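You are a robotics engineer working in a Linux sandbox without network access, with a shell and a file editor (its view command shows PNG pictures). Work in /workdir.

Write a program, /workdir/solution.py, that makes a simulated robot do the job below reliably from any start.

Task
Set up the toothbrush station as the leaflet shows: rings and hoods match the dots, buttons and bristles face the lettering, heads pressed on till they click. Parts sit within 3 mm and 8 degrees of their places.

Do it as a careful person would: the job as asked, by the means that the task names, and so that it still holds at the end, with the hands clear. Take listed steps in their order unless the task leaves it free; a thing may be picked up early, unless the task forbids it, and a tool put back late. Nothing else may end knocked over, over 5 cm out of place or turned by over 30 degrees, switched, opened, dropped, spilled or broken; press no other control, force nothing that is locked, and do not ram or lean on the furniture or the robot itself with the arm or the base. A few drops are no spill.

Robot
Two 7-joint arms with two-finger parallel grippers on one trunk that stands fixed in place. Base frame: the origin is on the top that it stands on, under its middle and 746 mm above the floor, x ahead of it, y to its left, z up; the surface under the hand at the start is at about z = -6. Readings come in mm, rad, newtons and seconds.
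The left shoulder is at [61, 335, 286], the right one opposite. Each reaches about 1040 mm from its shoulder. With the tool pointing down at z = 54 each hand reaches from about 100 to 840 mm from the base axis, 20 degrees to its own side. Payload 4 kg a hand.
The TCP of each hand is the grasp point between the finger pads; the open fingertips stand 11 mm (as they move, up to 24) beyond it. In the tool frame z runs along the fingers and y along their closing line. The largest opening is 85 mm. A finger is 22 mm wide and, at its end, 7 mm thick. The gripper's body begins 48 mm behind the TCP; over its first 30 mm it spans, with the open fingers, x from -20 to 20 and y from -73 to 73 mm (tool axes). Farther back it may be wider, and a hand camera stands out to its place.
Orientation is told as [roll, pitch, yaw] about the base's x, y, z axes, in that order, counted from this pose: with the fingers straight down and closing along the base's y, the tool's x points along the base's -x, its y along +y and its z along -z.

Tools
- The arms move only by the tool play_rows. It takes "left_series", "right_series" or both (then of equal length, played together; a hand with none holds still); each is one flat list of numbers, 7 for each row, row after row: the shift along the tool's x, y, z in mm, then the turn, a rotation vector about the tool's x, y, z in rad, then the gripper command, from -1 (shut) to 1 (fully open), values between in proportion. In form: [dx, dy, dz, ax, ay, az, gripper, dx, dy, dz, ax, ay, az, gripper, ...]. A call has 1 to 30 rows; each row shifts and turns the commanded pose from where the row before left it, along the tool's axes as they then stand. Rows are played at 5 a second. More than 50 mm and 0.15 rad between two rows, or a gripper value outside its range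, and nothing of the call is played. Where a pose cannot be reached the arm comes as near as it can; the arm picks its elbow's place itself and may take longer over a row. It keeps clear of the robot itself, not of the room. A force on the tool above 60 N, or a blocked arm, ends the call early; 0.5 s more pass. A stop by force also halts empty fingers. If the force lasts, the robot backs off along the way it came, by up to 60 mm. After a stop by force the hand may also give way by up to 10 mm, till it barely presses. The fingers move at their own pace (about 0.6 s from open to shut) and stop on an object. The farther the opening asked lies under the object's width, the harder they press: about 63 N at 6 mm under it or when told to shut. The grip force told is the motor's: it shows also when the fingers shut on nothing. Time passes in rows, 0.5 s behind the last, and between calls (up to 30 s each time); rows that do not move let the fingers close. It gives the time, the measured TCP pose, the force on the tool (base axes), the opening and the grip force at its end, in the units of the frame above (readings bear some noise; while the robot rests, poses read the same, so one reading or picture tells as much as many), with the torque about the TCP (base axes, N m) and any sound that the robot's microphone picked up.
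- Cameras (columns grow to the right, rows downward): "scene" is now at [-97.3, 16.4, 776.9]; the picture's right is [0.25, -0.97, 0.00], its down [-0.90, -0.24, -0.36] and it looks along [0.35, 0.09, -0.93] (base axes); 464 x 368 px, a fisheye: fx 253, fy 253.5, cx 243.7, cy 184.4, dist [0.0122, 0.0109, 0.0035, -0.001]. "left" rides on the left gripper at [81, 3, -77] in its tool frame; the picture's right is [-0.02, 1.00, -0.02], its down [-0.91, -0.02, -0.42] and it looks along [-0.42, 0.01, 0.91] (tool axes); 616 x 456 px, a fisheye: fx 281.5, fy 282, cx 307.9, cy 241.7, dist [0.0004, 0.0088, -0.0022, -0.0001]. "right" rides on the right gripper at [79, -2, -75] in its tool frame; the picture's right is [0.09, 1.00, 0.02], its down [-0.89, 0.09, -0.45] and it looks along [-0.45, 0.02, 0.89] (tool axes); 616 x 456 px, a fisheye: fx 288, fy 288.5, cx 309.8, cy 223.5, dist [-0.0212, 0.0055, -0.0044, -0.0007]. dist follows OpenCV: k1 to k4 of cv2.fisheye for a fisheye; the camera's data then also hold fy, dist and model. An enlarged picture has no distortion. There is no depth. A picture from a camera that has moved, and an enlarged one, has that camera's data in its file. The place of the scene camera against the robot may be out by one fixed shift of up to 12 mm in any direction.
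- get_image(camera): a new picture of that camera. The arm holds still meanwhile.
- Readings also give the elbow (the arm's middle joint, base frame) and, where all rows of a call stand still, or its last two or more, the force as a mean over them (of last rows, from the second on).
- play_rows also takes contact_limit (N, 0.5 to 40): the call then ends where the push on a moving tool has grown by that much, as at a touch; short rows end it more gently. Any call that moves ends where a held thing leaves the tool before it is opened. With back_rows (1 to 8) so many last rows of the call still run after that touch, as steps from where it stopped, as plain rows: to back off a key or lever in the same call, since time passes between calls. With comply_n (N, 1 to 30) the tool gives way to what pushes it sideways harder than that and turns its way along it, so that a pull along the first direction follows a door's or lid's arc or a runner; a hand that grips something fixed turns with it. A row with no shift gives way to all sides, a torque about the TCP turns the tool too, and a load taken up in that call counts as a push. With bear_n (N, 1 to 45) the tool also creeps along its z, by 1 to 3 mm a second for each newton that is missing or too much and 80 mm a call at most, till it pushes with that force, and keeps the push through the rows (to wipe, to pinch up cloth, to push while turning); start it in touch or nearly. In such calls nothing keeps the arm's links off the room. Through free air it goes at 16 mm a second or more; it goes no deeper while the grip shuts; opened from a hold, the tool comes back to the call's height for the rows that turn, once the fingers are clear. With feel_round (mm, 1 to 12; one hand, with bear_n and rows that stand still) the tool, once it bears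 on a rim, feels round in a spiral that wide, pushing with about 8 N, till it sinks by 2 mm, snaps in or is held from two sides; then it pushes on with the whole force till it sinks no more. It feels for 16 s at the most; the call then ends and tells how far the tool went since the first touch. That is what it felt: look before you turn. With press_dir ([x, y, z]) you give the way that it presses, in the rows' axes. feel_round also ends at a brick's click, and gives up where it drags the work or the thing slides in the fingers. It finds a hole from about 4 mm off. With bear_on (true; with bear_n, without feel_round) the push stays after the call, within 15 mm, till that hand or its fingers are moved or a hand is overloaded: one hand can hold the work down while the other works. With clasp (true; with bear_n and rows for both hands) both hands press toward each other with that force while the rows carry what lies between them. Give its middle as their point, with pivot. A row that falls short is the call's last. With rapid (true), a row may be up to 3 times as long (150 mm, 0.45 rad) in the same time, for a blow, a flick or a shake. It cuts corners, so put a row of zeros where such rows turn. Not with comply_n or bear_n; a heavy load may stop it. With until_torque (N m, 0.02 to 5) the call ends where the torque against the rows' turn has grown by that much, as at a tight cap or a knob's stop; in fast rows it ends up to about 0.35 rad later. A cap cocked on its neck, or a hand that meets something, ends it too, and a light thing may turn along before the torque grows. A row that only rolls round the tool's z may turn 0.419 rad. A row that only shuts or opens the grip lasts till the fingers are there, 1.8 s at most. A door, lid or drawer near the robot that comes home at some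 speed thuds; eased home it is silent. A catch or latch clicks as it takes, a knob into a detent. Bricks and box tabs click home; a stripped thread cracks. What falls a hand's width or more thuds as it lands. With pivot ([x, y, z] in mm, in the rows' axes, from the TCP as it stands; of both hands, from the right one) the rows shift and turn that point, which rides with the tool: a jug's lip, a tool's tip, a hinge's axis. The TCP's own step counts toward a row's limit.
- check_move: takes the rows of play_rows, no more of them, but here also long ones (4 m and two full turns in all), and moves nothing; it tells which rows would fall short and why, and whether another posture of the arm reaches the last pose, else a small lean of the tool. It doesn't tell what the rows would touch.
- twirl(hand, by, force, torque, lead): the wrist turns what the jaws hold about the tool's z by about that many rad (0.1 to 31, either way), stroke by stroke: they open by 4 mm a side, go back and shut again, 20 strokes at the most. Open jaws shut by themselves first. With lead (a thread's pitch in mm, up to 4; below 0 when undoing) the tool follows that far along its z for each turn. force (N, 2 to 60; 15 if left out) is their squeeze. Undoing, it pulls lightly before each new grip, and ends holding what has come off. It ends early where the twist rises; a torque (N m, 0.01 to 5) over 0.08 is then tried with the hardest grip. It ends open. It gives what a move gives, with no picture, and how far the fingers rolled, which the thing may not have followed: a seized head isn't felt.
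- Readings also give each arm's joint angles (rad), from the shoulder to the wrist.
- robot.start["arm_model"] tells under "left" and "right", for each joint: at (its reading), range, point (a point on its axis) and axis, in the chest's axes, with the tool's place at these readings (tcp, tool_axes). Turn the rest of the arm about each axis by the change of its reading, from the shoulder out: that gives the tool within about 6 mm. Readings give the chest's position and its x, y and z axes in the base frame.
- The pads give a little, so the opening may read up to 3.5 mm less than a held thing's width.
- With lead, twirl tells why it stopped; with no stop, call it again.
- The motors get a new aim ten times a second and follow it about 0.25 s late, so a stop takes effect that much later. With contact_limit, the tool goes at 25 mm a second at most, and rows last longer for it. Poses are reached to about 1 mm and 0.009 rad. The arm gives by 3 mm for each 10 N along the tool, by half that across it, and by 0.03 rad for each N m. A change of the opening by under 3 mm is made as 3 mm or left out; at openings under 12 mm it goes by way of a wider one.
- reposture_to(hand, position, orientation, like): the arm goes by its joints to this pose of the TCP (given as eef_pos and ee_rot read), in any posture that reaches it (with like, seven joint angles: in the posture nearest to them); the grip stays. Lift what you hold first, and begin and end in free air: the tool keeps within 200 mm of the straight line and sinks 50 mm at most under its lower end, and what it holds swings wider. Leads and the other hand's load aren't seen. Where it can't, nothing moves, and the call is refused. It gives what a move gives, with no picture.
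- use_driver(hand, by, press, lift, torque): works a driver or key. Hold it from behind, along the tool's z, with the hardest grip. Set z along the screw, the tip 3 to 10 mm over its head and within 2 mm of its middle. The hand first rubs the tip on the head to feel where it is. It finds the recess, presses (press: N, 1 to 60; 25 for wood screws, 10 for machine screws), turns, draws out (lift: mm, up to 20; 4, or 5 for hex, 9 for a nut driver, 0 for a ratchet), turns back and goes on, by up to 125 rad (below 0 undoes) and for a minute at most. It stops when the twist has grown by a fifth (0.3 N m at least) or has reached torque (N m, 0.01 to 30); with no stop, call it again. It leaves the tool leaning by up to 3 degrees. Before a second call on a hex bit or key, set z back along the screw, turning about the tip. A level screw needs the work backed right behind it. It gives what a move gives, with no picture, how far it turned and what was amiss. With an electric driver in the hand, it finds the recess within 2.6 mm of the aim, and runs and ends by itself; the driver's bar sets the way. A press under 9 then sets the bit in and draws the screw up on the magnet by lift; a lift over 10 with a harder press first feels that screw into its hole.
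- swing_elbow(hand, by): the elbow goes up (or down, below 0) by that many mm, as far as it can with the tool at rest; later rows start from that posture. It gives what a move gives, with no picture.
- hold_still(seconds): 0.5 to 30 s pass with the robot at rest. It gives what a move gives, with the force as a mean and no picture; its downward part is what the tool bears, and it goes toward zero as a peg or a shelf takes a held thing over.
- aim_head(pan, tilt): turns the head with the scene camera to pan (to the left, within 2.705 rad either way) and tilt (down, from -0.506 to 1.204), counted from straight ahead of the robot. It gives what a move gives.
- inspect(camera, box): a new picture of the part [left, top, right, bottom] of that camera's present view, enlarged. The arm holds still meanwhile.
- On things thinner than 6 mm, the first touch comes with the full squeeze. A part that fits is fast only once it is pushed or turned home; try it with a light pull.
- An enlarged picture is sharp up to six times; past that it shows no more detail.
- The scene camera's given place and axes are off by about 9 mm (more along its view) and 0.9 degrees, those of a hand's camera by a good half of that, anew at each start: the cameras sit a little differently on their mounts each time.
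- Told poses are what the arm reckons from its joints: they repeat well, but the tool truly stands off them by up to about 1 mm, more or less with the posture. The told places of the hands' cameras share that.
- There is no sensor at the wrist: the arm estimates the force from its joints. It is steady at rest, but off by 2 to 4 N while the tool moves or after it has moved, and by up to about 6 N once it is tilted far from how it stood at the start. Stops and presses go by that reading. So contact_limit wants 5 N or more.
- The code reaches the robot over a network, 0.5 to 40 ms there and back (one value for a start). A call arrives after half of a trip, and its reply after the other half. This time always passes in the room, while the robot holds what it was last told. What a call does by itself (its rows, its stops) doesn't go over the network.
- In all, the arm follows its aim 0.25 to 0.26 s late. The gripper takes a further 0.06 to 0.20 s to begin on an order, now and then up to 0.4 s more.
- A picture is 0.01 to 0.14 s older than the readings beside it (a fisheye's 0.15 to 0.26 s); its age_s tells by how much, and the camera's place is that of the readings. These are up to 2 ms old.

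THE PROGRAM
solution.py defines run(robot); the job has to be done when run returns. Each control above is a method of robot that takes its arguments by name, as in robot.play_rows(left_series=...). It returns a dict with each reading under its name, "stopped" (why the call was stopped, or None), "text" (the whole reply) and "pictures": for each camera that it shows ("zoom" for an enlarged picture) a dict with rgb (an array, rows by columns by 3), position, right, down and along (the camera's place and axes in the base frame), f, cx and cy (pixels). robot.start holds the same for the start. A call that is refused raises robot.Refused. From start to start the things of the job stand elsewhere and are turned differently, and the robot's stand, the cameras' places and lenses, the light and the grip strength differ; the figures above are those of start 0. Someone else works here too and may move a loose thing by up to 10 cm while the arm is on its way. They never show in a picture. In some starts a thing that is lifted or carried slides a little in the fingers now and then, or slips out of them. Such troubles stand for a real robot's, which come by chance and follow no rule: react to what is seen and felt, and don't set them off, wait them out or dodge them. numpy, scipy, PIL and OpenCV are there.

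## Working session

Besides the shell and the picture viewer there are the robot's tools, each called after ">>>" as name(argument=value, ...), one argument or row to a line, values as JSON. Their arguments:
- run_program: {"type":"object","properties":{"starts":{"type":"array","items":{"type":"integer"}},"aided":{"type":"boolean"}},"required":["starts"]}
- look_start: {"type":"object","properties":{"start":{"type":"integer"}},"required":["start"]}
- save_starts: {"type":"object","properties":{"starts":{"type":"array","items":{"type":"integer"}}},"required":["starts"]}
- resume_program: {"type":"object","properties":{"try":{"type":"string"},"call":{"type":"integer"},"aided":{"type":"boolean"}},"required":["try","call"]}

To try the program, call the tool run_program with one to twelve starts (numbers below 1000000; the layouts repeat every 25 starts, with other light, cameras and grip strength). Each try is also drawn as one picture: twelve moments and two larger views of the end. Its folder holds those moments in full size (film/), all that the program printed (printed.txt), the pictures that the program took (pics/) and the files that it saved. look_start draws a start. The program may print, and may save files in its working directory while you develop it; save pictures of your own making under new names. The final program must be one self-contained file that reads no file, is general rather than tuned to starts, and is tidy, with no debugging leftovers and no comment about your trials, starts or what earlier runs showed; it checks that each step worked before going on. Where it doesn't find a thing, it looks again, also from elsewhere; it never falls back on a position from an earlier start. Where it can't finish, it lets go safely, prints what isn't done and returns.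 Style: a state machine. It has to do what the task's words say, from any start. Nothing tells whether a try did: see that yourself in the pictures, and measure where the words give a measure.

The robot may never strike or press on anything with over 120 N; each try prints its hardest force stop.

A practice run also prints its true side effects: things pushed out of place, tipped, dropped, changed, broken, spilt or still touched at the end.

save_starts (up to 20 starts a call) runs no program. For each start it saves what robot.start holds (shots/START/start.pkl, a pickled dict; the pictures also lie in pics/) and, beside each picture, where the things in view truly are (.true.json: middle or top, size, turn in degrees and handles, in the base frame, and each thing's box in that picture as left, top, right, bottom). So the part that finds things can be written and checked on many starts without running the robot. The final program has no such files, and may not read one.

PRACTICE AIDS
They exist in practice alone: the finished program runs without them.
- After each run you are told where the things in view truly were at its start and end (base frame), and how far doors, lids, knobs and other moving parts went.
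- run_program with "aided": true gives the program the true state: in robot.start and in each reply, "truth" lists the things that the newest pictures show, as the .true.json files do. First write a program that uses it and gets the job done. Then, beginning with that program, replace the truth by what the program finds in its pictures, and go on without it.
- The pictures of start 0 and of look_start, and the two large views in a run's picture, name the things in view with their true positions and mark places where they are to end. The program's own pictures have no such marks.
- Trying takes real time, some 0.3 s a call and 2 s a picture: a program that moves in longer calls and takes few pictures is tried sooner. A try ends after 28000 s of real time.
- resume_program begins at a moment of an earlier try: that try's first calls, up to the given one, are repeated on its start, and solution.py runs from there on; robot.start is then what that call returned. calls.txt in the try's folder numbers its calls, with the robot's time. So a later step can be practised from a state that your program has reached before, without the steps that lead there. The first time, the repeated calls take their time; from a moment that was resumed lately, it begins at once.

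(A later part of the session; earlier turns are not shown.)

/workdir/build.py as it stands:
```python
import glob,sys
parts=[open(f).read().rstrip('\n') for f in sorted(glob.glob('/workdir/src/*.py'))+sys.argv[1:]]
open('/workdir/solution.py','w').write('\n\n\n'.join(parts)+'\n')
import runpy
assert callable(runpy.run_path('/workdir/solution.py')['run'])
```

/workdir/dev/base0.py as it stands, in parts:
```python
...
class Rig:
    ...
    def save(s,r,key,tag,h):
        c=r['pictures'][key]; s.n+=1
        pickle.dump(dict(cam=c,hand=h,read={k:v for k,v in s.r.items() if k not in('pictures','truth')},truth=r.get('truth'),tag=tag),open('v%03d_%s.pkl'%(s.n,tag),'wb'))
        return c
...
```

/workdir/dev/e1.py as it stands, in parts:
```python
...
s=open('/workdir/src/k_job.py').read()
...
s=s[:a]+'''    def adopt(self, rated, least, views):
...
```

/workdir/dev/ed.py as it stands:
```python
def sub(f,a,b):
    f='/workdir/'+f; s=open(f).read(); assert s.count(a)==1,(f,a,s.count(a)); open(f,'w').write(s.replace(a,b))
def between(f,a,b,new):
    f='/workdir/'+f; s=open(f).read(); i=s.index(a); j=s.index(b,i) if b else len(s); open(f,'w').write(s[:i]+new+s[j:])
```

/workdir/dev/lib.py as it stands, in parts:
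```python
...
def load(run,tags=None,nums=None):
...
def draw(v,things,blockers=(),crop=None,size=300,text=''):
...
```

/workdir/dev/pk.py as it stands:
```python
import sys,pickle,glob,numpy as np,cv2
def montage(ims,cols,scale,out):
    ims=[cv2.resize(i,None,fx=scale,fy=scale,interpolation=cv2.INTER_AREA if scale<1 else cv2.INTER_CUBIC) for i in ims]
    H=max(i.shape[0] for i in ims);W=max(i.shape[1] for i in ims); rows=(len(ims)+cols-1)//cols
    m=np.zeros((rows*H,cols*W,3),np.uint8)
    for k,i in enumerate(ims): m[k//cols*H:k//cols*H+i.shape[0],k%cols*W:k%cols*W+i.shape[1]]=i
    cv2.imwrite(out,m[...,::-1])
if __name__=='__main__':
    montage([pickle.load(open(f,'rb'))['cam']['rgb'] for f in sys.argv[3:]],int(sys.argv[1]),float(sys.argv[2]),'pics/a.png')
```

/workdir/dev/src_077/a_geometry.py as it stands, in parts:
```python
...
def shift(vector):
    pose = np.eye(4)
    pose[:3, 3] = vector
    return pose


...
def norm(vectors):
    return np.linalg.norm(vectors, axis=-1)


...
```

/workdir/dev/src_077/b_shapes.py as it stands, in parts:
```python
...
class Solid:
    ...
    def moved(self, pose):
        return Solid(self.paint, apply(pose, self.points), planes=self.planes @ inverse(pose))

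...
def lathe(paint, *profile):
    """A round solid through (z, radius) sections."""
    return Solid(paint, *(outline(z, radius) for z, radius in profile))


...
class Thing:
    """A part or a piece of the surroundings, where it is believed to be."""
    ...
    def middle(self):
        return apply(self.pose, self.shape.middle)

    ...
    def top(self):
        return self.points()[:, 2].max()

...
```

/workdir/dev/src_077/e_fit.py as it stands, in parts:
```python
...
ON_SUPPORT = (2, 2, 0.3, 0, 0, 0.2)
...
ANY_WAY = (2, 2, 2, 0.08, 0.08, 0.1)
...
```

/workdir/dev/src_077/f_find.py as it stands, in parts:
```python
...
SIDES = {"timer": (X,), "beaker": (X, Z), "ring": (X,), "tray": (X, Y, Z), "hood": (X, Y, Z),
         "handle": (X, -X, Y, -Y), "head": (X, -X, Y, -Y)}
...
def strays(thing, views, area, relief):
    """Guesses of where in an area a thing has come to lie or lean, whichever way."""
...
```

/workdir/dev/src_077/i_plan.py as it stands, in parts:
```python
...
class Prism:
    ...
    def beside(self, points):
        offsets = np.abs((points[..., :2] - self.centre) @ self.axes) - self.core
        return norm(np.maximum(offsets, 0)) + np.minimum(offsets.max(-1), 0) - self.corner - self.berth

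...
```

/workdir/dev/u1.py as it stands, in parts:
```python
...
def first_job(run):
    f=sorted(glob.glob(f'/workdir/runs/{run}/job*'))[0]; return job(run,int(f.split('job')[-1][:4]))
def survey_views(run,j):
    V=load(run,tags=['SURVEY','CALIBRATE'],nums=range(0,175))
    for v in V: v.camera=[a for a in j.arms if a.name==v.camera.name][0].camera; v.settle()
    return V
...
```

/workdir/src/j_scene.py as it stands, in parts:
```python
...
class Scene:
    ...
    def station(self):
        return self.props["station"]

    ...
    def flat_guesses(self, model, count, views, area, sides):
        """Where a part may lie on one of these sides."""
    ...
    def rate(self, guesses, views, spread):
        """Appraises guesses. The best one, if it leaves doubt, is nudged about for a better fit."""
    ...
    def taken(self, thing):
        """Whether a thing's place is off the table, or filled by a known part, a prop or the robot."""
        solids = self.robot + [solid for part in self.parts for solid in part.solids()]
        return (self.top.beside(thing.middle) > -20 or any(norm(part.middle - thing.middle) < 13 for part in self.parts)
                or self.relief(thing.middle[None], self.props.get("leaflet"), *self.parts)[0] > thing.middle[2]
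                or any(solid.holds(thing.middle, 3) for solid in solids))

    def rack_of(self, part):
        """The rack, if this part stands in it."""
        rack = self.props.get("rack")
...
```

```bash
cd /workdir/dev && cat > e2.py <<'EOF'
from ed import *
sub('src/j_scene.py','''        """Whether a thing's place is off the table, or filled by a known part, a prop or the robot."""
        solids = self.robot + [solid for part in self.parts for solid in part.solids()]
        return (self.top.beside(thing.middle) > -20 or any(norm(part.middle - thing.middle) < 13 for part in self.parts)
''','''        """Whether a thing's place is off the table, or filled by a known part, a prop or the robot.

        A part of the same colour also accounts for what shows just round and above it."""
        solids = self.robot + [solid for part in self.parts for solid in part.solids()]
        solids += [lathe("halo", (-35, 15), (35, 15)).moved(shift(part.middle))
                   for part in self.parts if thing.colour and part.colour == thing.colour]
        return (self.top.beside(thing.middle) > -20 or any(norm(part.middle - thing.middle) < 13 for part in self.parts)
''')
EOF
python e2.py; sed -n 1,66p ../src/b_shapes.py; cat > u5.py <<'EOF'
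from u1 import *
import sys,lib
for run in sys.argv[1:]:
    j=first_job(run)
    for a in j.arms:
        if not hasattr(a.camera,'joint_errors'): a.camera.joint_errors=np.zeros(7)
    V=survey_views(run,j); s=j.scene
    F=[]
    for p in [p for p in s.parts if p.colour]:
        m=Thing(p.kind,s.station.scale,np.eye(4),p.colour)
        r=s.rate(list(strays(m,V,s.area,s.relief)),V,ANY_WAY)+s.rate(s.flat_guesses(m,1,V,s.area,(-Z,*SIDES[p.kind])),V,ON_SUPPORT)
        if r:
            b=max(r,key=lambda e:e.rating); o=min((q for q in s.parts if q.colour==p.colour),key=lambda q:norm(q.middle-b.thing.middle)); d=b.thing.middle-o.middle
            F.append((round(float(b.rating),2),str(p),b.thing.middle.round().astype(int).tolist(),o.kind,round(norm(d[:2])),round(d[2])))
    print(run,'FALSE',sorted(F)[::-1][:4],flush=True)
EOF
export OMP_NUM_THREADS=1 OPENBLAS_NUM_THREADS=1
timeout 570 python u5.py 070_start201 070_start213 072_start216 072_start220 071_start208 > u3a.txt 2>&1 &
timeout 570 python u5.py 071_start211 070_start204 067_start124 071_start202 072_start215 > u3b.txt 2>&1; wait; cat u3a.txt u3b.txt
```

```text
# ---------------------------------------------------------------- the parts' shapes


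class Solid:
    """A convex body of one paint."""

    def __init__(self, paint, *points, planes=None):
        self.paint = paint
        self.points = np.vstack(points)
        self.planes = np.unique(ConvexHull(self.points).equations.round(5), axis=0) if planes is None else planes

    def moved(self, pose):
        return Solid(self.paint, apply(pose, self.points), planes=self.planes @ inverse(pose))

    def scaled(self, scale):
        planes = self.planes / np.r_[np.ones(3) * scale, 1]
        return Solid(self.paint, self.points * scale, planes=planes / norm(planes[:, :3])[:, None])

    def skin(self, spacing):
        """Points all over the surface."""
        patches = [self.points]
        for triangle in self.points[ConvexHull(self.points).simplices]:
            count = int(2 * norm(triangle - np.roll(triangle, 1, 0)).max() / spacing) + 1
            weights = [(i, j, count - i - j) for i in range(count + 1) for j in range(count + 1 - i)]
            patches.append(np.array(weights) @ triangle / count)
        points = np.vstack(patches)
        return points[np.unique((points // spacing).astype(int), axis=0, return_index=True)[1]]

    def holds(self, points, margin=0.0):
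        return (points @ self.planes[:, :3].T + self.planes[:, 3] < margin).all(-1)

    def hides(self, points, eye, margin=0.0):
        """Which points are out of the eye's sight behind this body, grown by margin."""
        height = points @ self.planes[:, :3].T + self.planes[:, 3] - margin
        rise = (eye - points) @ self.planes[:, :3].T
        rise[np.abs(rise) < 1e-9] = 1e-9
        crossing = -height / rise
        enter = np.where(rise < 0, crossing, 0.0).max(-1)
        leave = np.where(rise > 0, crossing, 1.0).min(-1)
        return np.maximum(enter, 0.0) < np.minimum(leave, 1.0)


class Shape:
    """Solids, and marks: closed curves on the surface, each with the direction that it faces."""

    def __init__(self, solids, marks=()):
        self.solids = solids
        self.marks = marks
        self.points = np.vstack([solid.points for solid in solids])
        self.middle = (self.points.min(0) + self.points.max(0)) / 2
        self.radius = norm(self.points - self.middle).max()

    def scaled(self, scale):
        return Shape([solid.scaled(scale) for solid in self.solids],
                     [(curve * scale, facing) for curve, facing in self.marks])


def lathe(paint, *profile):
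    """A round solid through (z, radius) sections."""
    return Solid(paint, *(outline(z, radius) for z, radius in profile))


def loft(paint, *sections):
    """A solid through (z, half x, half y, corner radius) sections."""
    return Solid(paint, *(outline(*section, steps=4) for section in sections))

070_start201 FALSE [(0.55, 'yellow ring', [284, -128, 33], 'ring', 283, 32), (0.54, 'green ring', [275, -182, 32], 'hood', 124, 20), (0.51, 'red hood', [384, -351, 32], 'hood', 14, 20), (0.45, 'red ring', [289, -77, 37], 'hood', 305, 25)]
070_start213 FALSE [(0.52, 'blue ring', [316, 55, 26], 'hood', 316, 16), (0.51, 'red ring', [361, 189, 38], 'hood', 279, 28), (0.49, 'yellow ring', [346, 148, 31], 'ring', 430, 30), (0.42, 'green ring', [325, 103, 33], 'hood', 446, 22)]
072_start216 FALSE [(0.62, 'green ring', [348, 125, 35], 'hood', 116, 21), (0.56, 'yellow ring', [353, 170, 34], 'ring', 368, 20), (0.55, 'blue ring', [342, 76, 30], 'hood', 149, 17), (0.5, 'red ring', [355, 222, 34], 'ring', 341, 20)]
072_start220 FALSE [(0.66, 'red ring', [295, 74, 31], 'ring', 370, 31), (0.57, 'blue ring', [307, -75, 31], 'ring', 145, 31), (0.55, 'green ring', [303, -23, 29], 'ring', 350, 20), (0.5, 'yellow ring', [296, 29, 37], 'hood', 329, 17)]
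071_start208 FALSE [(0.64, 'blue ring', [318, -86, 29], 'ring', 270, 30), (0.6, 'red ring', [302, 50, 29], 'ring', 255, 30), (0.56, 'green ring', [311, -36, 29], 'ring', 396, 30), (0.46, 'red hood', [313, 52, 28], 'ring', 251, 29)]
071_start211 FALSE [(0.59, 'yellow ring', [282, 33, 37], 'ring', 363, 36), (0.59, 'red ring', [277, 82, 39], 'ring', 308, 38), (0.59, 'blue ring', [293, -68, 32], 'ring', 234, 31), (0.58, 'red hood', [284, 80, 35], 'ring', 302, 34)]
070_start204 FALSE [(0.68, 'red ring', [298, 39, 27], 'hood', 236, 18), (0.58, 'blue ring', [324, -101, 27], 'ring', 291, 28), (0.52, 'yellow ring', [307, -7, 29], 'hood', 494, 19), (0.48, 'green ring', [315, -53, 31], 'hood', 118, 22)]
067_start124 FALSE [(0.61, 'yellow ring', [358, 68, 22], 'ring', 160, 25), (0.58, 'green ring', [342, 23, 25], 'ring', 208, 28), (0.54, 'blue ring', [327, -20, 23], 'ring', 205, 25), (0.46, 'red ring', [372, 116, 30], 'ring', 429, 32)]
071_start202 FALSE [(0.58, 'yellow ring', [275, -63, 20], 'ring', 405, 26), (0.56, 'blue ring', [256, -155, 32], 'ring', 108, 38), (0.54, 'red ring', [285, -14, 25], 'ring', 478, 31), (0.48, 'green ring', [262, -112, 29], 'ring', 340, 25)]
072_start215 FALSE [(0.78, 'blue ring', [237, -257, 5], 'hood', 6, -2), (0.53, 'red ring', [328, -6, 27], 'ring', 189, 30), (0.51, 'green ring', [351, -107, 28], 'hood', 160, 21), (0.5, 'yellow ring', [339, -55, 27], 'ring', 271, 30)]
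```

```bash
cd /workdir && python build.py dev/hook.py && rm -f log.txt && df -h /workdir | tail -1
```

```text
/dev/vda        252G   21G   61G  26% /
```

>>> run_program(
  starts=[313,326,319,320,321,322],
)

```text
start 313: the simulator could not run this start; take another

start 326: the simulator could not run this start; take another

start 319: the simulator could not run this start; take another

start 320: the simulator could not run this start; take another

start 321: the simulator could not run this start; take another

start 322: the simulator could not run this start; take another
```

```bash
cd /workdir; python -m py_compile solution.py && wc solution.py; ls runs | tail -8; ls runs/080* 2>/dev/null | head; free -g; ps aux --sort=-%mem | head -5 | cut -c1-200
```

```text
  2737  16914 143447 solution.py
077_start312
078_start313
078_start314
078_start315
078_start316
078_start317
078_start318
079_start313
               total        used        free      shared  buff/cache   available
Mem:               3           0           3           0           0           3
Swap:              0           0           0
USER       PID %CPU %MEM    VSZ   RSS TTY      STAT START   TIME COMMAND
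root         1  1.5  0.3  65368 13328 ?        S<Ll 19:45   1:27 /process_api --firecracker-init --addr 0.0.0.0:2024 --max-ws-buffer-size 32768 --block-local-connections --log-vsock-port 5002 --contro
agent     9841  0.0  0.1   5764  4664 ?        Ss   20:04   0:00 bash /dev/fd/3
agent    10698  0.0  0.1   7112  4216 ?        R    21:22   0:00 ps aux --sort=-%mem
```

>>> run_program(
  starts=[313,326,319,320,321,322],
)

```text
start 313: the program ran to its end; ended at 1512 s after 919 calls; force stops 0; side effects: none; picture: runs/081_start313/film.png
truly, at the start (base frame, mm): toothbrush handle middle [466.0, 468.0, 79.0], turned -59.0 degrees; red ring middle [148.0, -80.0, 0.0], turned -38.0 degrees; red hood middle [287.0, -80.0, 10.0], turned -102.0 degrees; toothbrush handle middle [428.0, 432.0, 78.0], turned -13.0 degrees; yellow ring middle [308.0, -282.0, 6.0], turned -37.0 degrees; yellow hood middle [153.0, -328.0, 10.0], turned 121.0 degrees; toothbrush handle middle [389.0, 395.0, 78.0], turned -130.0 degrees; green ring middle [307.0, -426.0, 0.0], turned 114.0 degrees; green hood middle [331.0, -343.0, 10.0], turned 10.0 degrees; toothbrush handle middle [350.0, 358.0, 78.0], turned 57.0 degrees; blue ring middle [223.0, -325.0, 6.0], turned -14.0 degrees; blue hood middle [130.0, -200.0, 10.0], turned -68.0 degrees; rinsing beaker middle [672.0, 426.0, 33.0], turned 106.0 degrees; rinsing beaker middle [553.0, 433.0, 33.0], turned 73.0 degrees; floss tray middle [421.0, -232.0, 12.0], turned 96.0 degrees; sand timer middle [352.0, 549.0, 30.0], turned 163.0 degrees
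truly, at the end (base frame, mm): toothbrush handle middle [384.0, 182.0, 84.0], turned -108.0 degrees; red ring middle [384.0, 182.0, 133.0], turned -11.0 degrees; red hood middle [380.0, 184.0, 201.0], turned 72.0 degrees; toothbrush handle middle [370.0, 137.0, 84.0], turned -109.0 degrees; yellow ring middle [370.0, 137.0, 133.0], turned -109.0 degrees; yellow hood middle [365.0, 139.0, 201.0], turned -108.0 degrees; toothbrush handle middle [356.0, 91.0, 84.0], turned -108.0 degrees; green ring middle [355.0, 92.0, 133.0], turned -128.0 degrees; green hood middle [352.0, 93.0, 201.0], turned 72.0 degrees; toothbrush handle middle [340.0, 46.0, 84.0], turned -108.0 degrees; blue ring middle [340.0, 47.0, 133.0], turned -30.0 degrees; blue hood middle [336.0, 48.0, 201.0], turned 72.0 degrees; rinsing beaker middle [378.0, 245.0, 45.0], turned 73.0 degrees; rinsing beaker middle [298.0, 1.0, 45.0], turned 10.0 degrees; floss tray middle [313.0, 161.0, 24.0], turned 72.0 degrees; sand timer middle [282.0, 69.0, 42.0], turned 85.0 degrees
The toothbrush station is set up.

start 326: the program ran to its end; ended at 1435 s after 877 calls; force stops 0; side effects: none; picture: runs/081_start326/film.png
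truly, at the start (base frame, mm): toothbrush handle middle [320.0, 260.0, 85.0], turned 82.0 degrees; red ring middle [362.0, -560.0, 2.0], turned -165.0 degrees; red hood middle [388.0, -364.0, 12.0], turned 164.0 degrees; toothbrush handle middle [312.0, 204.0, 85.0], turned 28.0 degrees; yellow hood middle [151.0, -524.0, 23.0], turned -131.0 degrees; toothbrush handle middle [305.0, 148.0, 85.0], turned -5.0 degrees; green hood middle [389.0, -228.0, 12.0], turned -145.0 degrees; toothbrush handle middle [297.0, 92.0, 85.0], turned 82.0 degrees; blue ring middle [394.0, -425.0, 2.0], turned -150.0 degrees; blue hood middle [199.0, -358.0, 12.0], turned 49.0 degrees; rinsing beaker middle [437.0, 271.0, 37.0], turned -148.0 degrees; rinsing beaker middle [390.0, 73.0, 37.0], turned -105.0 degrees; floss tray middle [409.0, -485.0, 15.0], turned -158.0 degrees; sand timer middle [411.0, 176.0, 34.0], turned -159.0 degrees; brush head middle [277.0, -417.0, 47.0], turned -78.0 degrees; brush head middle [270.0, -446.0, 47.0], turned -102.0 degrees
truly, at the end (base frame, mm): toothbrush handle middle [317.0, -85.0, 91.0], turned -99.0 degrees; red ring middle [317.0, -85.0, 143.0], turned -86.0 degrees; red hood middle [312.0, -83.0, 214.0], turned 81.0 degrees; toothbrush handle middle [308.0, -133.0, 91.0], turned -101.0 degrees; yellow ring middle [308.0, -134.0, 143.0], turned 40.0 degrees; yellow hood middle [304.0, -132.0, 214.0], turned -99.0 degrees; toothbrush handle middle [294.0, -234.0, 91.0], turned -99.0 degrees; green ring middle [300.0, -184.0, 143.0], turned 152.0 degrees; green hood middle [297.0, -183.0, 214.0], turned -99.0 degrees; toothbrush handle middle [301.0, -184.0, 91.0], turned -99.0 degrees; blue ring middle [293.0, -234.0, 143.0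], turned -98.0 degrees; blue hood middle [290.0, -234.0, 214.0], turned 81.0 degrees; rinsing beaker middle [297.0, -21.0, 49.0], turned 174.0 degrees; rinsing beaker middle [256.0, -289.0, 49.0], turned 134.0 degrees; floss tray middle [245.0, -120.0, 27.0], turned -99.0 degrees; sand timer middle [230.0, -220.0, 46.0], turned 177.0 degrees
The toothbrush station is set up.

start 319: the program ran to its end; ended at 1830 s after 1060 calls; force stops 0; side effects: none; picture: runs/081_start319/film.png
truly, at the start (base frame, mm): toothbrush handle middle [221.0, 339.0, 84.0], turned 31.0 degrees; red ring middle [404.0, -151.0, 2.0], turned 127.0 degrees; red hood middle [509.0, -447.0, 12.0], turned 39.0 degrees; toothbrush handle middle [237.0, 288.0, 80.0], turned -129.0 degrees; yellow ring middle [83.0, -241.0, 2.0], turned -173.0 degrees; yellow hood middle [504.0, -393.0, 12.0], turned -67.0 degrees; toothbrush handle middle [254.0, 238.0, 80.0], turned -69.0 degrees; green ring middle [90.0, -431.0, 2.0], turned 85.0 degrees; green hood middle [196.0, -137.0, 12.0], turned 5.0 degrees; toothbrush handle middle [270.0, 187.0, 80.0], turned 137.0 degrees; blue ring middle [263.0, -397.0, 12.0], turned -56.0 degrees; blue hood middle [146.0, -390.0, 12.0], turned -162.0 degrees; rinsing beaker middle [376.0, 260.0, 35.0], turned 93.0 degrees; rinsing beaker middle [66.0, 185.0, 35.0], turned 100.0 degrees; floss tray middle [443.0, -357.0, 14.0], turned 109.0 degrees; sand timer middle [152.0, 158.0, 32.0], turned 145.0 degrees
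truly, at the end (base frame, mm): toothbrush handle middle [323.0, -49.0, 86.0], turned -83.0 degrees; red ring middle [323.0, -49.0, 135.0], turned 70.0 degrees; red hood middle [319.0, -49.0, 202.0], turned 96.0 degrees; toothbrush handle middle [328.0, -97.0, 86.0], turned -84.0 degrees; yellow ring middle [328.0, -97.0, 135.0], turned 42.0 degrees; yellow hood middle [323.0, -97.0, 203.0], turned 96.0 degrees; toothbrush handle middle [334.0, -143.0, 86.0], turned -85.0 degrees; green ring middle [334.0, -143.0, 135.0], turned 92.0 degrees; green hood middle [330.0, -144.0, 203.0], turned -84.0 degrees; toothbrush handle middle [338.0, -191.0, 86.0], turned -85.0 degrees; blue ring middle [338.0, -191.0, 135.0], turned 27.0 degrees; blue hood middle [335.0, -192.0, 202.0], turned -84.0 degrees; rinsing beaker middle [319.0, -250.0, 46.0], turned -36.0 degrees; rinsing beaker middle [289.0, 4.0, 46.0], turned 1.0 degrees; floss tray middle [266.0, -97.0, 25.0], turned -83.0 degrees; sand timer middle [277.0, -195.0, 43.0], turned -118.0 degrees
The toothbrush station is set up.

start 320: the program ran to its end; ended at 1281 s after 861 calls; force stops 0; side effects: none; picture: runs/081_start320/film.png
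truly, at the start (base frame, mm): toothbrush handle middle [248.0, 380.0, 82.0], turned -52.0 degrees; red ring middle [484.0, -243.0, 0.0], turned 60.0 degrees; red hood middle [335.0, -391.0, 20.0], turned 135.0 degrees; toothbrush handle middle [254.0, 325.0, 82.0], turned -66.0 degrees; yellow ring middle [356.0, -343.0, 10.0], turned 179.0 degrees; yellow hood middle [401.0, -283.0, 20.0], turned -79.0 degrees; toothbrush handle middle [261.0, 269.0, 82.0], turned -175.0 degrees; green ring middle [399.0, -359.0, 10.0], turned -169.0 degrees; green hood middle [267.0, -454.0, 10.0], turned 98.0 degrees; toothbrush handle middle [268.0, 214.0, 82.0], turned 20.0 degrees; blue ring middle [433.0, -149.0, 0.0], turned -124.0 degrees; blue hood middle [205.0, -406.0, 10.0], turned 59.0 degrees; rinsing beaker middle [366.0, 359.0, 35.0], turned -24.0 degrees; rinsing beaker middle [181.0, 223.0, 35.0], turned -158.0 degrees; floss tray middle [552.0, -356.0, 13.0], turned 16.0 degrees; sand timer middle [86.0, 22.0, 32.0], turned 137.0 degrees
truly, at the end (base frame, mm): toothbrush handle middle [325.0, 26.0, 88.0], turned -86.0 degrees; red ring middle [320.0, 76.0, 140.0], turned -158.0 degrees; red hood middle [316.0, 76.0, 211.0], turned -86.0 degrees; toothbrush handle middle [321.0, 76.0, 88.0], turned -86.0 degrees; yellow ring middle [325.0, 26.0, 140.0], turned -161.0 degrees; yellow hood middle [321.0, 26.0, 211.0], turned -85.0 degrees; toothbrush handle middle [329.0, -23.0, 88.0], turned -85.0 degrees; green ring middle [329.0, -23.0, 140.0], turned 2.0 degrees; green hood middle [324.0, -22.0, 211.0], turned -85.0 degrees; toothbrush handle middle [333.0, -72.0, 88.0], turned -85.0 degrees; blue ring middle [333.0, -73.0, 140.0], turned 138.0 degrees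; blue hood middle [327.0, -72.0, 211.0], turned -85.0 degrees; rinsing beaker middle [311.0, -134.0, 47.0], turned -79.0 degrees; rinsing beaker middle [288.0, 134.0, 47.0], turned 161.0 degrees; floss tray middle [260.0, 26.0, 25.0], turned 95.0 degrees; sand timer middle [268.0, -75.0, 44.0], turned -173.0 degrees
The toothbrush station is set up.

start 321: the program ran to its end; ended at 1313 s after 870 calls; force stops 0; side effects: none; picture: runs/081_start321/film.png
truly, at the start (base frame, mm): toothbrush handle middle [342.0, 485.0, 83.0], turned 177.0 degrees; red ring middle [240.0, -484.0, -2.0], turned -29.0 degrees; red hood middle [111.0, -111.0, 9.0], turned 5.0 degrees; toothbrush handle middle [334.0, 427.0, 87.0], turned 137.0 degrees; yellow ring middle [434.0, -34.0, -2.0], turned 25.0 degrees; yellow hood middle [180.0, -442.0, 9.0], turned 88.0 degrees; toothbrush handle middle [327.0, 370.0, 83.0], turned 114.0 degrees; green ring middle [320.0, -431.0, -2.0], turned -127.0 degrees; green hood middle [93.0, -189.0, 9.0], turned 138.0 degrees; toothbrush handle middle [319.0, 312.0, 83.0], turned -67.0 degrees; blue ring middle [414.0, -81.0, -2.0], turned 47.0 degrees; blue hood middle [183.0, -11.0, 9.0], turned 16.0 degrees; rinsing beaker middle [426.0, 382.0, 34.0], turned 119.0 degrees; rinsing beaker middle [628.0, 266.0, 34.0], turned -171.0 degrees; floss tray middle [420.0, -294.0, 11.0], turned -69.0 degrees; sand timer middle [376.0, 274.0, 31.0], turned -24.0 degrees
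truly, at the end (base frame, mm): toothbrush handle middle [318.0, -56.0, 90.0], turned -106.0 degrees; red ring middle [358.0, 94.0, 143.0], turned 134.0 degrees; red hood middle [354.0, 94.0, 217.0], turned -104.0 degrees; toothbrush handle middle [358.0, 94.0, 90.0], turned -106.0 degrees; yellow ring middle [344.0, 44.0, 143.0], turned 15.0 degrees; yellow hood middle [339.0, 46.0, 217.0], turned -104.0 degrees; toothbrush handle middle [344.0, 44.0, 90.0], turned -104.0 degrees; green ring middle [332.0, -7.0, 143.0], turned -65.0 degrees; green hood middle [327.0, -4.0, 217.0], turned -104.0 degrees; toothbrush handle middle [332.0, -7.0, 90.0], turned -103.0 degrees; blue ring middle [318.0, -56.0, 143.0], turned 60.0 degrees; blue hood middle [314.0, -56.0, 217.0], turned 75.0 degrees; rinsing beaker middle [275.0, -110.0, 47.0], turned 43.0 degrees; rinsing beaker middle [345.0, 162.0, 47.0], turned 70.0 degrees; floss tray middle [281.0, 67.0, 24.0], turned 76.0 degrees; sand timer middle [254.0, -37.0, 43.0], turned -83.0 degrees
The toothbrush station is set up.

start 322: the program ran to its end; ended at 1398 s after 892 calls; force stops 0; side effects: none; picture: runs/081_start322/film.png
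truly, at the start (base frame, mm): toothbrush handle middle [180.0, 648.0, 82.0], turned -137.0 degrees; red ring middle [166.0, -74.0, 8.0], turned -159.0 degrees; red hood middle [132.0, 65.0, 8.0], turned 84.0 degrees; toothbrush handle middle [218.0, 604.0, 82.0], turned 28.0 degrees; yellow ring middle [383.0, -240.0, -2.0], turned -168.0 degrees; yellow hood middle [430.0, -216.0, 8.0], turned 161.0 degrees; toothbrush handle middle [255.0, 561.0, 82.0], turned -108.0 degrees; green ring middle [604.0, -95.0, -2.0], turned 65.0 degrees; green hood middle [116.0, 221.0, 8.0], turned 135.0 degrees; toothbrush handle middle [292.0, 517.0, 82.0], turned 103.0 degrees; blue ring middle [420.0, 48.0, -2.0], turned -49.0 degrees; blue hood middle [380.0, 96.0, 8.0], turned -31.0 degrees; rinsing beaker middle [13.0, 648.0, 34.0], turned 137.0 degrees; rinsing beaker middle [-1.0, 523.0, 34.0], turned -128.0 degrees; floss tray middle [399.0, -69.0, 11.0], turned -104.0 degrees; sand timer middle [114.0, 268.0, 30.0], turned 173.0 degrees
truly, at the end (base frame, mm): toothbrush handle middle [291.0, 298.0, 88.0], turned -84.0 degrees; red ring middle [291.0, 298.0, 141.0], turned -136.0 degrees; red hood middle [287.0, 297.0, 214.0], turned 96.0 degrees; toothbrush handle middle [295.0, 246.0, 88.0], turned -84.0 degrees; yellow ring middle [296.0, 246.0, 141.0], turned 124.0 degrees; yellow hood middle [290.0, 246.0, 214.0], turned 95.0 degrees; toothbrush handle middle [307.0, 145.0, 88.0], turned -84.0 degrees; green ring middle [302.0, 196.0, 141.0], turned 117.0 degrees; green hood middle [298.0, 196.0, 214.0], turned -84.0 degrees; toothbrush handle middle [302.0, 196.0, 88.0], turned -85.0 degrees; blue ring middle [306.0, 145.0, 141.0], turned -71.0 degrees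; blue hood middle [302.0, 145.0, 214.0], turned -84.0 degrees; rinsing beaker middle [285.0, 82.0, 46.0], turned -21.0 degrees; rinsing beaker middle [256.0, 356.0, 46.0], turned 133.0 degrees; floss tray middle [230.0, 245.0, 23.0], turned 96.0 degrees; sand timer middle [241.0, 142.0, 43.0], turned -91.0 degrees
The toothbrush station is set up.
```

```bash
cd /workdir; python rep.py 081 1500; cat dev/chk.py | head -40
```

```text
## 081_start313
approach>SEARCH#159; found tray (368 -232 -5 | 96/0); DET#558 blue ring r36; DET#600 yellow ring r17; DET#620 yellow ring r34; wall 1510 cpu 205
## 081_start319
DET#118 red ring r8; DET#757 head r20; verify>SEARCH#777; found head (145 -338 5 | -143/86); DET#845 head r50; approach>SEARCH#851; found head (206 -417 5 | -144/92); DET#863 head r18; approach>SEARCH#869; found head (248 -476 5 | -115/92); DET#881 head r42; DET#901 head l24; wall 1773 cpu 321
## 081_start320
grasp>SEARCH#774; found yellow hood (402 -282 5 | 102/0); grasp>SEARCH#800; found yellow hood (402 -282 5 | 103/0); wall 1289 cpu 122
## 081_start321
wall 1312 cpu 124
## 081_start322
approach>SEARCH#544; found green ring (633 -45 -7 | 0/0); DET#590 red ring r20; DET#696 head r18; DET#743 head r17; wall 1354 cpu 146
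## 081_start326
approach>SEARCH#181; found beaker (474 44 -2 | 0/0); == #412 handle WRENCH left cost 11 tilt 0 0 w 24 38 grasp [ 0 -0 142] (311 204 3 | 32/0) cpu 1; approach>SEARCH#520; found handle (294 257 3 | 94/0); wall 1317 cpu 127
# close views of the end state: after heads (bristles, buttons) and after hoods
from t19 import *
from PIL import Image
import re
ims=[]
for d in sorted(glob.glob('/workdir/runs/%s_*'%sys.argv[1])):
    run=d.split('/')[-1]; log=open(d+'/log.txt').read(); j=first(run); S=j.scene.station
    n=[int(x) for x in re.findall(r'look #(\d+) INSPECT head',log)][-1]
    v=load(run,nums=[n])[0]
    P=S.point(corners((-110,110),(-50,25),(30,215)))
    ims.append(draw(v,[],crop=P,size=400,text=run))
    print(run,'clicks',len(re.findall(r'press head.*clicks [1-9]',log)),'order',' '.join(k for k,_ in itertools.groupby(m.split()[-1] for m in re.findall(r'== #\d+ ([a-z ]+?)  (?:left|right)',log))))
ims+=[ims[0]*0]*(-len(ims)%3)
Image.fromarray(np.vstack([np.hstack(ims[i:i+3]) for i in range(0,len(ims),3)])).save('/tmp/a.png')
```

```bash
cd /workdir && python -c "
from PIL import Image
im=Image.open('runs/081_start313/film.png'); print(im.size); im.thumbnail((1200,1200)); im.save('pics/a.png')"
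```

```text
(1280, 1000)
```

View /workdir/pics/a.png

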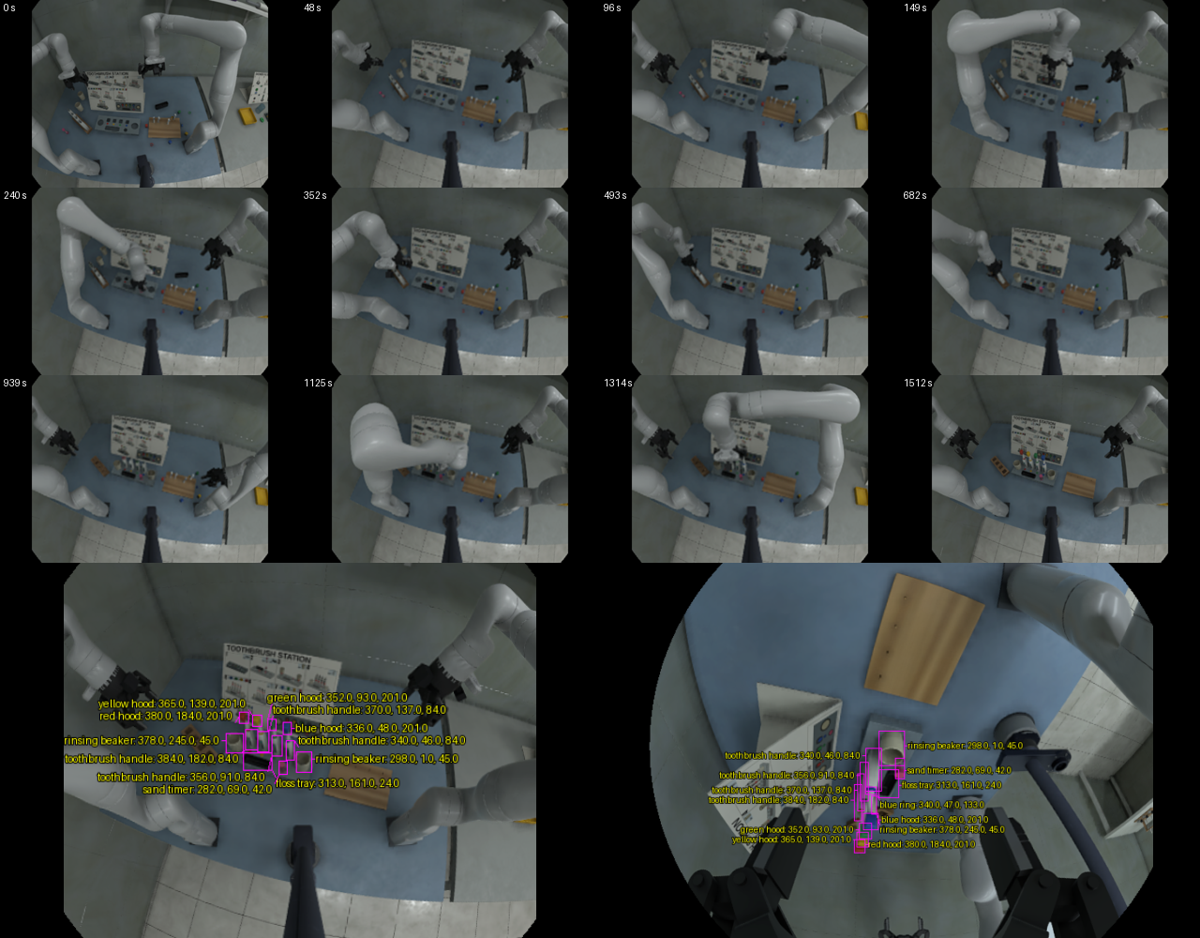

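```bash
cd /workdir/dev && python chk.py 081 && cp /tmp/a.png ../pics/a.png; awk '/== #757/,/found head/' ../runs/081_start319/log.txt | grep -v "err \|look" | cut -c1-220 | head -50
```

```text
081_start313 clicks 4 order timer tray beaker handle ring head hood
081_start319 clicks 4 order timer tray beaker handle ring head hood
081_start320 clicks 4 order timer tray beaker handle ring head hood
081_start321 clicks 4 order timer tray beaker handle ring head hood
081_start322 clicks 4 order timer tray beaker handle ring head hood
081_start326 clicks 4 order timer tray beaker handle ring head hood
== #757 head DETOUR !! right cost 20.3 tilt 0.00 0.00 w 14.7 29 grasp [ 0.   -4.37 73.13] (361.6 -467.6 7.4 | -76.9° lean 0.0°) cpu 8.0
>> APPROACH #757
   #758 1180.5 play 2  r [334.1, -143.6, 330.8] [0.0, -0.002, -3.03] F [-0.5, 0.6, 0.3] Tz 0.21 o 28.8 0.4 q [0.5, 0.1, -0.1, 1.7, 0.0, 1.4, -0.5]   
   #759 1183.5 repo 0  r [356.9, -468.4, 330.3] [0.0, 0.004, 1.796] F [0.9, 1.1, 0.0] Tz 0.16 o 28.8 0.0 q [-0.3, 0.0, 0.2, 1.7, -0.0, 1.4, -0.9]   
   #760 1185.4 play 7  r [356.6, -468.7, 126.9] [-0.001, 0.002, 1.8] F [1.6, 0.5, 1.7] Tz 0.23 o 28.8 0.0 q [-0.3, 0.3, 0.2, 2.2, -0.1, 0.7, -0.8]   
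 * track head True [-0.42 -0.07 -0.  ] 0.2° [0.89 0.68] 
   #762 1186.7 play 3  r [356.0, -468.8, 112.0] [-0.002, 0.002, 1.798] F [0.5, 0.1, 0.6] Tz 0.2 o 28.8 0.1 q [-0.3, 0.4, 0.2, 2.2, -0.1, 0.6, -0.8]   
 * track head True [0.09 0.05 0.01] 0.2° [0.92 0.74] 
>> GRASP #763
   #764 1187.8 play 1  r [356.1, -468.9, 112.1] [-0.002, 0.002, 1.808] F [0.8, 0.1, 0.9] Tz 0.18 o 28.8 0.0 q [-0.3, 0.4, 0.1, 2.2, -0.1, 0.6, -0.8]   
   #765 1189.7 play 7 {'contact_limit': 8} r [356.5, -468.4, 80.1] [0.0, 0.0, 1.806] F [-0.5, -0.3, 1.2] Tz 0.21 o 28.8 0.1 q [-0.3, 0.4, 0.1, 2.2, -0.1, 0.5, -0.8]   
   #766 1190.8 play 1  r [356.5, -468.3, 80.2] [-0.002, 0.0, 1.806] F [-0.4, -0.2, 1.6] Tz 0.21 o 15.1 85.9 q [-0.3, 0.4, 0.1, 2.2, -0.1, 0.5, -0.8]   
>> LIFT #766
   #767 1192.1 play 4  r [356.4, -468.5, 110.5] [-0.002, 0.002, 1.806] F [0.0, -0.2, 0.1] Tz 0.09 o 15.1 86.1 q [-0.3, 0.4, 0.2, 2.2, -0.1, 0.6, -0.8]   
>> CARRY #767
   #769 1198.3 play 25  r [152.0, -61.4, 114.9] [-0.002, 0.002, -2.093] F [1.1, -0.2, -0.3] Tz 0.16 o 15.1 85.5 q [0.6, 0.4, -0.7, 2.3, 0.4, 0.6, -0.7]   
>> AIM #769
   #770 1199.5 play 3  r [151.9, -61.4, 112.9] [-0.002, 0.0, -2.093] F [0.6, -0.1, -0.2] Tz 0.18 o 15.1 85.6 q [0.7, 0.4, -0.7, 2.3, 0.4, 0.6, -0.7]   
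 * aim head foot [-0.13  0.7   0.19] rot [-0.6  -0.02  0.18] [0.92 0.67]  goal [0. 0. 0.]
>> INSERT #772
   #773 1200.7 play 1  r [151.8, -60.5, 112.8] [-0.009, -0.003, -2.093] F [1.3, 0.0, -0.1] Tz 0.2 o 15.1 85.7 q [0.6, 0.4, -0.7, 2.3, 0.4, 0.6, -0.7]   
   #774 1203.4 play 11 {'contact_limit': 8} r [151.3, -61.1, 70.5] [-0.014, 0.002, -2.093] F [-0.1, -0.4, 2.6] Tz 0.36 o 15.1 84.8 q [0.8, 0.5, -0.6, 2.3, 0.6, 0.4, -0.8] stopped in row 11 (right hand): the force on the 
 * insert head [-0.59 -0.01  0.16] RELEASE clicks 0
>> RELEASE #774
   #775 1204.5 play 1  r [151.3, -61.0, 70.5] [-0.014, 0.002, -2.093] F [-0.1, -0.1, 1.7] Tz 0.36 o 31.3 0.0 q [0.8, 0.5, -0.6, 2.3, 0.6, 0.4, -0.8]   
   #776 1206.0 play 5  r [151.6, -60.5, 106.9] [-0.014, 0.002, -2.093] F [0.0, 0.1, 0.8] Tz 0.07 o 31.3 0.1 q [0.7, 0.4, -0.7, 2.3, 0.5, 0.6, -0.7]   
>> VERIFY #776
 * track head False [0. 0. 0.] 0.0° [0.28 0.41] 
!! verify -> SEARCH #777 head ['head']
>> SEARCH #777
   #778 1207.7 play 5  r [151.7, -60.4, 329.9] [-0.014, 0.005, -2.092] F [-0.4, 0.2, -1.2] Tz 0.02 o 31.3 0.0 q [0.3, -0.1, -0.9, 1.8, -0.1, 1.4, -0.1]   
   #779 1211.3 repo 0  r [280.0, -500.3, 364.7] [0.002, -0.33, 1.571] F [0.8, 1.2, 0.2] Tz 0.19 o 31.3 0.1 q [-0.9, 0.1, 0.0, 1.6, -0.2, 1.7, -0.7]   
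   #780 1212.0 play 1  l [280.0, 256.7, 329.7] [0.003, -0.333, -1.576] F [-0.9, -1.4, 2.1] Tz 0.31 o 84.8 0.1 q [-0.1, -0.2, 0.0, 2.0, -0.3, 1.4, -1.4]   
   #781 1217.3 repo 0  l [155.9, -7.5, 329.5] [-0.005, 0.419, 1.736] F [0.6, 2.0, 1.9] Tz 0.06 o 84.8 0.1 q [1.2, -0.2, -0.1, 2.0, -0.1, 0.9, 0.2]   
   #782 1218.6 play 4  l [156.3, -6.5, 274.4] [-0.004, 0.419, 1.738] F [0.6, 0.6, 2.7] Tz 0.01 o 84.8 0.0 q [1.2, -0.1, -0.1, 2.2, -0.1, 0.7, 0.3]   
   #784 1219.6 play 2  l [156.5, -6.7, 329.9] [-0.005, 0.421, 1.738] F [1.3, -0.8, 0.8] Tz 0.23 o 84.8 0.0 q [1.2, -0.2, -0.1, 2.0, -0.1, 0.9, 0.2]   
   #785 1225.3 play 26  l [162.9, 11.2, 287.1] [0.0, 0.099, -1.941] F [1.3, 0.0, 0.0] Tz 0.42 o 84.8 0.0 q [1.2, 0.2, -0.2, 1.8, 0.1, 1.3, -2.6]  ['heard: thud'] 
   #787 1232.2 play 1  l [162.8, 11.1, 329.9] [0.0, 0.098, -1.941] F [0.9, -0.3, 0.6] Tz 0.32 o 84.8 0.0 q [1.2, 0.1, -0.2, 1.7, 0.1, 1.4, -2.5]   
   #788 1236.2 repo 0  l [280.3, 257.1, 364.6] [0.0, -0.332, -1.571] F [2.0, -0.7, -0.1] Tz 0.06 o 84.8 0.1 q [-0.1, -0.2, 0.0, 1.9, -0.3, 1.5, -1.4]   
   #789 1236.9 play 1  r [280.0, -500.2, 330.0] [0.002, -0.331, 1.571] F [-0.9, 0.2, 0.6] Tz 0.25 o 31.3 0.0 q [-0.9, 0.1, 0.0, 1.7, -0.2, 1.6, -0.6]   
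   #790 1244.8 repo 0  r [186.5, -153.1, 329.9] [0.002, 0.103, -0.545] F [0.8, 0.5, 0.7] Tz 0.27 o 31.3 0.1 q [0.8, -0.2, -0.0, 2.0, -0.1, 1.4, 1.8]   
   #791 1246.1 play 4  r [186.1, -153.5, 282.2] [-0.002, 0.103, -0.543] F [0.3, 0.5, 0.8] Tz 0.01 o 85.3 0.1 q [0.8, -0.2, -0.0, 2.1, -0.1, 1.2, 1.8]   
   #793 1247.0 play 2  r [186.4, -153.1, 330.7] [0.0, 0.103, -0.543] F [-0.2, 0.3, 0.4] Tz 0.12 o 85.3 0.0 q [0.8, -0.2, -0.0, 2.0, -0.1, 1.4, 1.8]   
   #794 1251.2 repo 0  r [280.8, -51.3, 330.0] [-0.002, -0.099, -1.573] F [-0.6, -1.4, 0.4] Tz 0.21 o 85.3 0.1 q [0.9, 0.2, -0.0, 1.6, 0.1, 1.5, 0.6]   
   #795 1252.5 play 4  r [281.0, -52.0, 281.1] [-0.002, -0.099, -1.573] F [1.0, 0.6, 1.3] Tz 0.12 o 85.3 0.1 q [0.9, 0.2, -0.0, 1.7, 0.1, 1.3, 0.6]   
   #797 1253.6 play 2  r [280.9, -51.8, 330.5] [0.0, -0.098, -1.572] F [-0.5, 1.3, -0.2] Tz 0.15 o 85.3 0.0 q [0.9, 0.2, -0.0, 1.6, 0.1, 1.5, 0.6]   
   #798 1257.6 repo 0  r [264.0, -239.6, 330.2] [-0.004, 0.424, -2.945] F [0.9, -0.2, 1.0] Tz 0.09 o 85.3 0.1 q [0.6, -0.5, -0.0, 2.2, 0.2, 1.1, -0.5]   
   #799 1258.9 play 4  r [264.0, -240.1, 278.6] [-0.001, 0.421, -2.942] F [-0.3, -0.4, 1.4] Tz 0.18 o 85.3 0.1 q [0.6, -0.5, -0.0, 2.4, 0.2, 0.9, -0.5]   
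   #801 1259.9 play 2  r [264.0, -239.6, 330.1] [-0.003, 0.421, -2.942] F [-0.4, -0.3, -0.3] Tz 0.21 o 85.3 0.1 q [0.6, -0.5, -0.0, 2.2, 0.2, 1.1, -0.5]   
   #802 1263.1 repo 0  r [274.8, -318.8, 330.0] [0.0, 0.099, 1.943] F [0.2, 0.9, 1.3] Tz 0.1 o 85.3 0.0 q [0.2, -0.2, -0.0, 2.0, 0.1, 1.4, -1.4]   
```

View /workdir/pics/a.png

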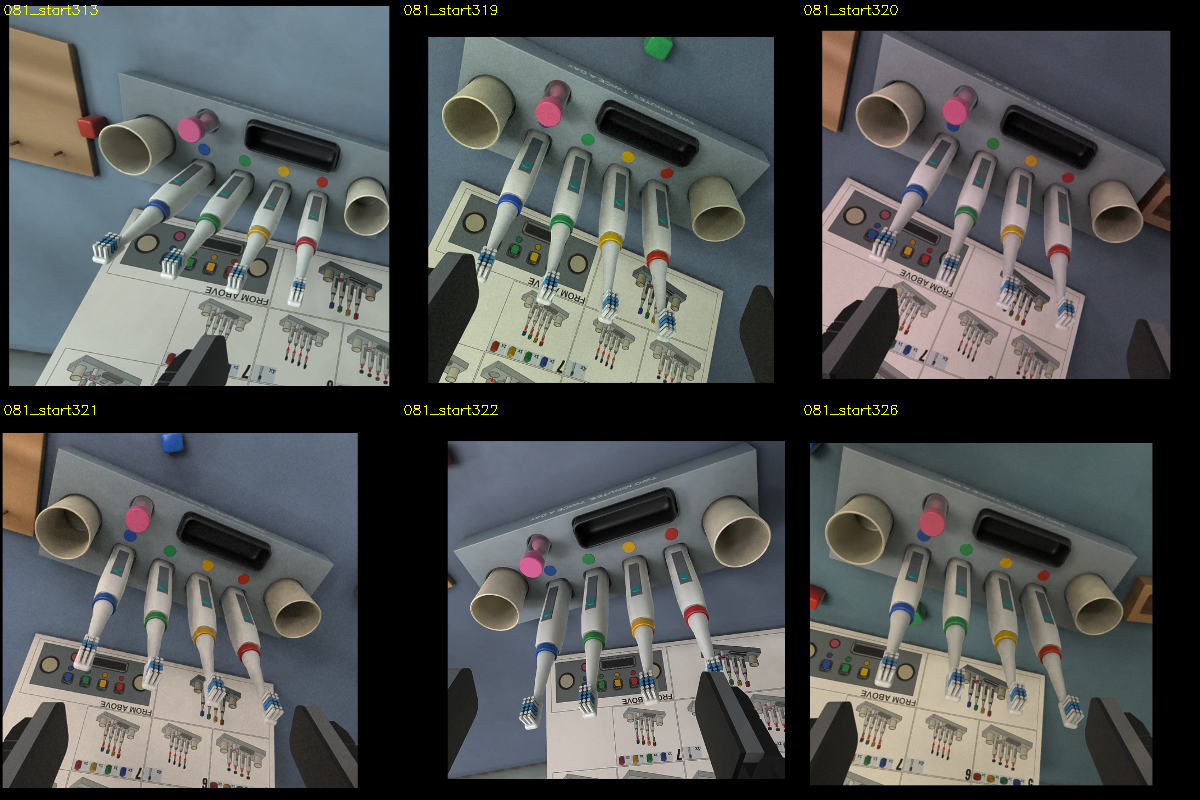

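```bash
cd /workdir/dev && cat > u6.py <<'EOF'
from lib import *
import sys
V=load(sys.argv[1],nums=[int(x) for x in sys.argv[2:]])
ims=[draw(v,[],size=390,text='%d %s %s'%(v.number,v.camera.name,v.tag)) for v in V]
ims+=[ims[0]*0]*(-len(ims)%3)
cv2.imwrite('/workdir/pics/a.png',np.vstack([np.hstack(ims[i:i+3]) for i in range(0,len(ims),3)])[...,::-1])
EOF
python u6.py 081_start319 763 771 772 777 783 786; grep -n "thud" ../runs/081_start319/log.txt | cut -c1-200
```

```text
1521:   #785 1225.3 play 26  l [162.9, 11.2, 287.1] [0.0, 0.099, -1.941] F [1.3, 0.0, 0.0] Tz 0.42 o 84.8 0.0 q [1.2, 0.2, -0.2, 1.8, 0.1, 1.3, -2.6]  ['heard: thud'] 
```

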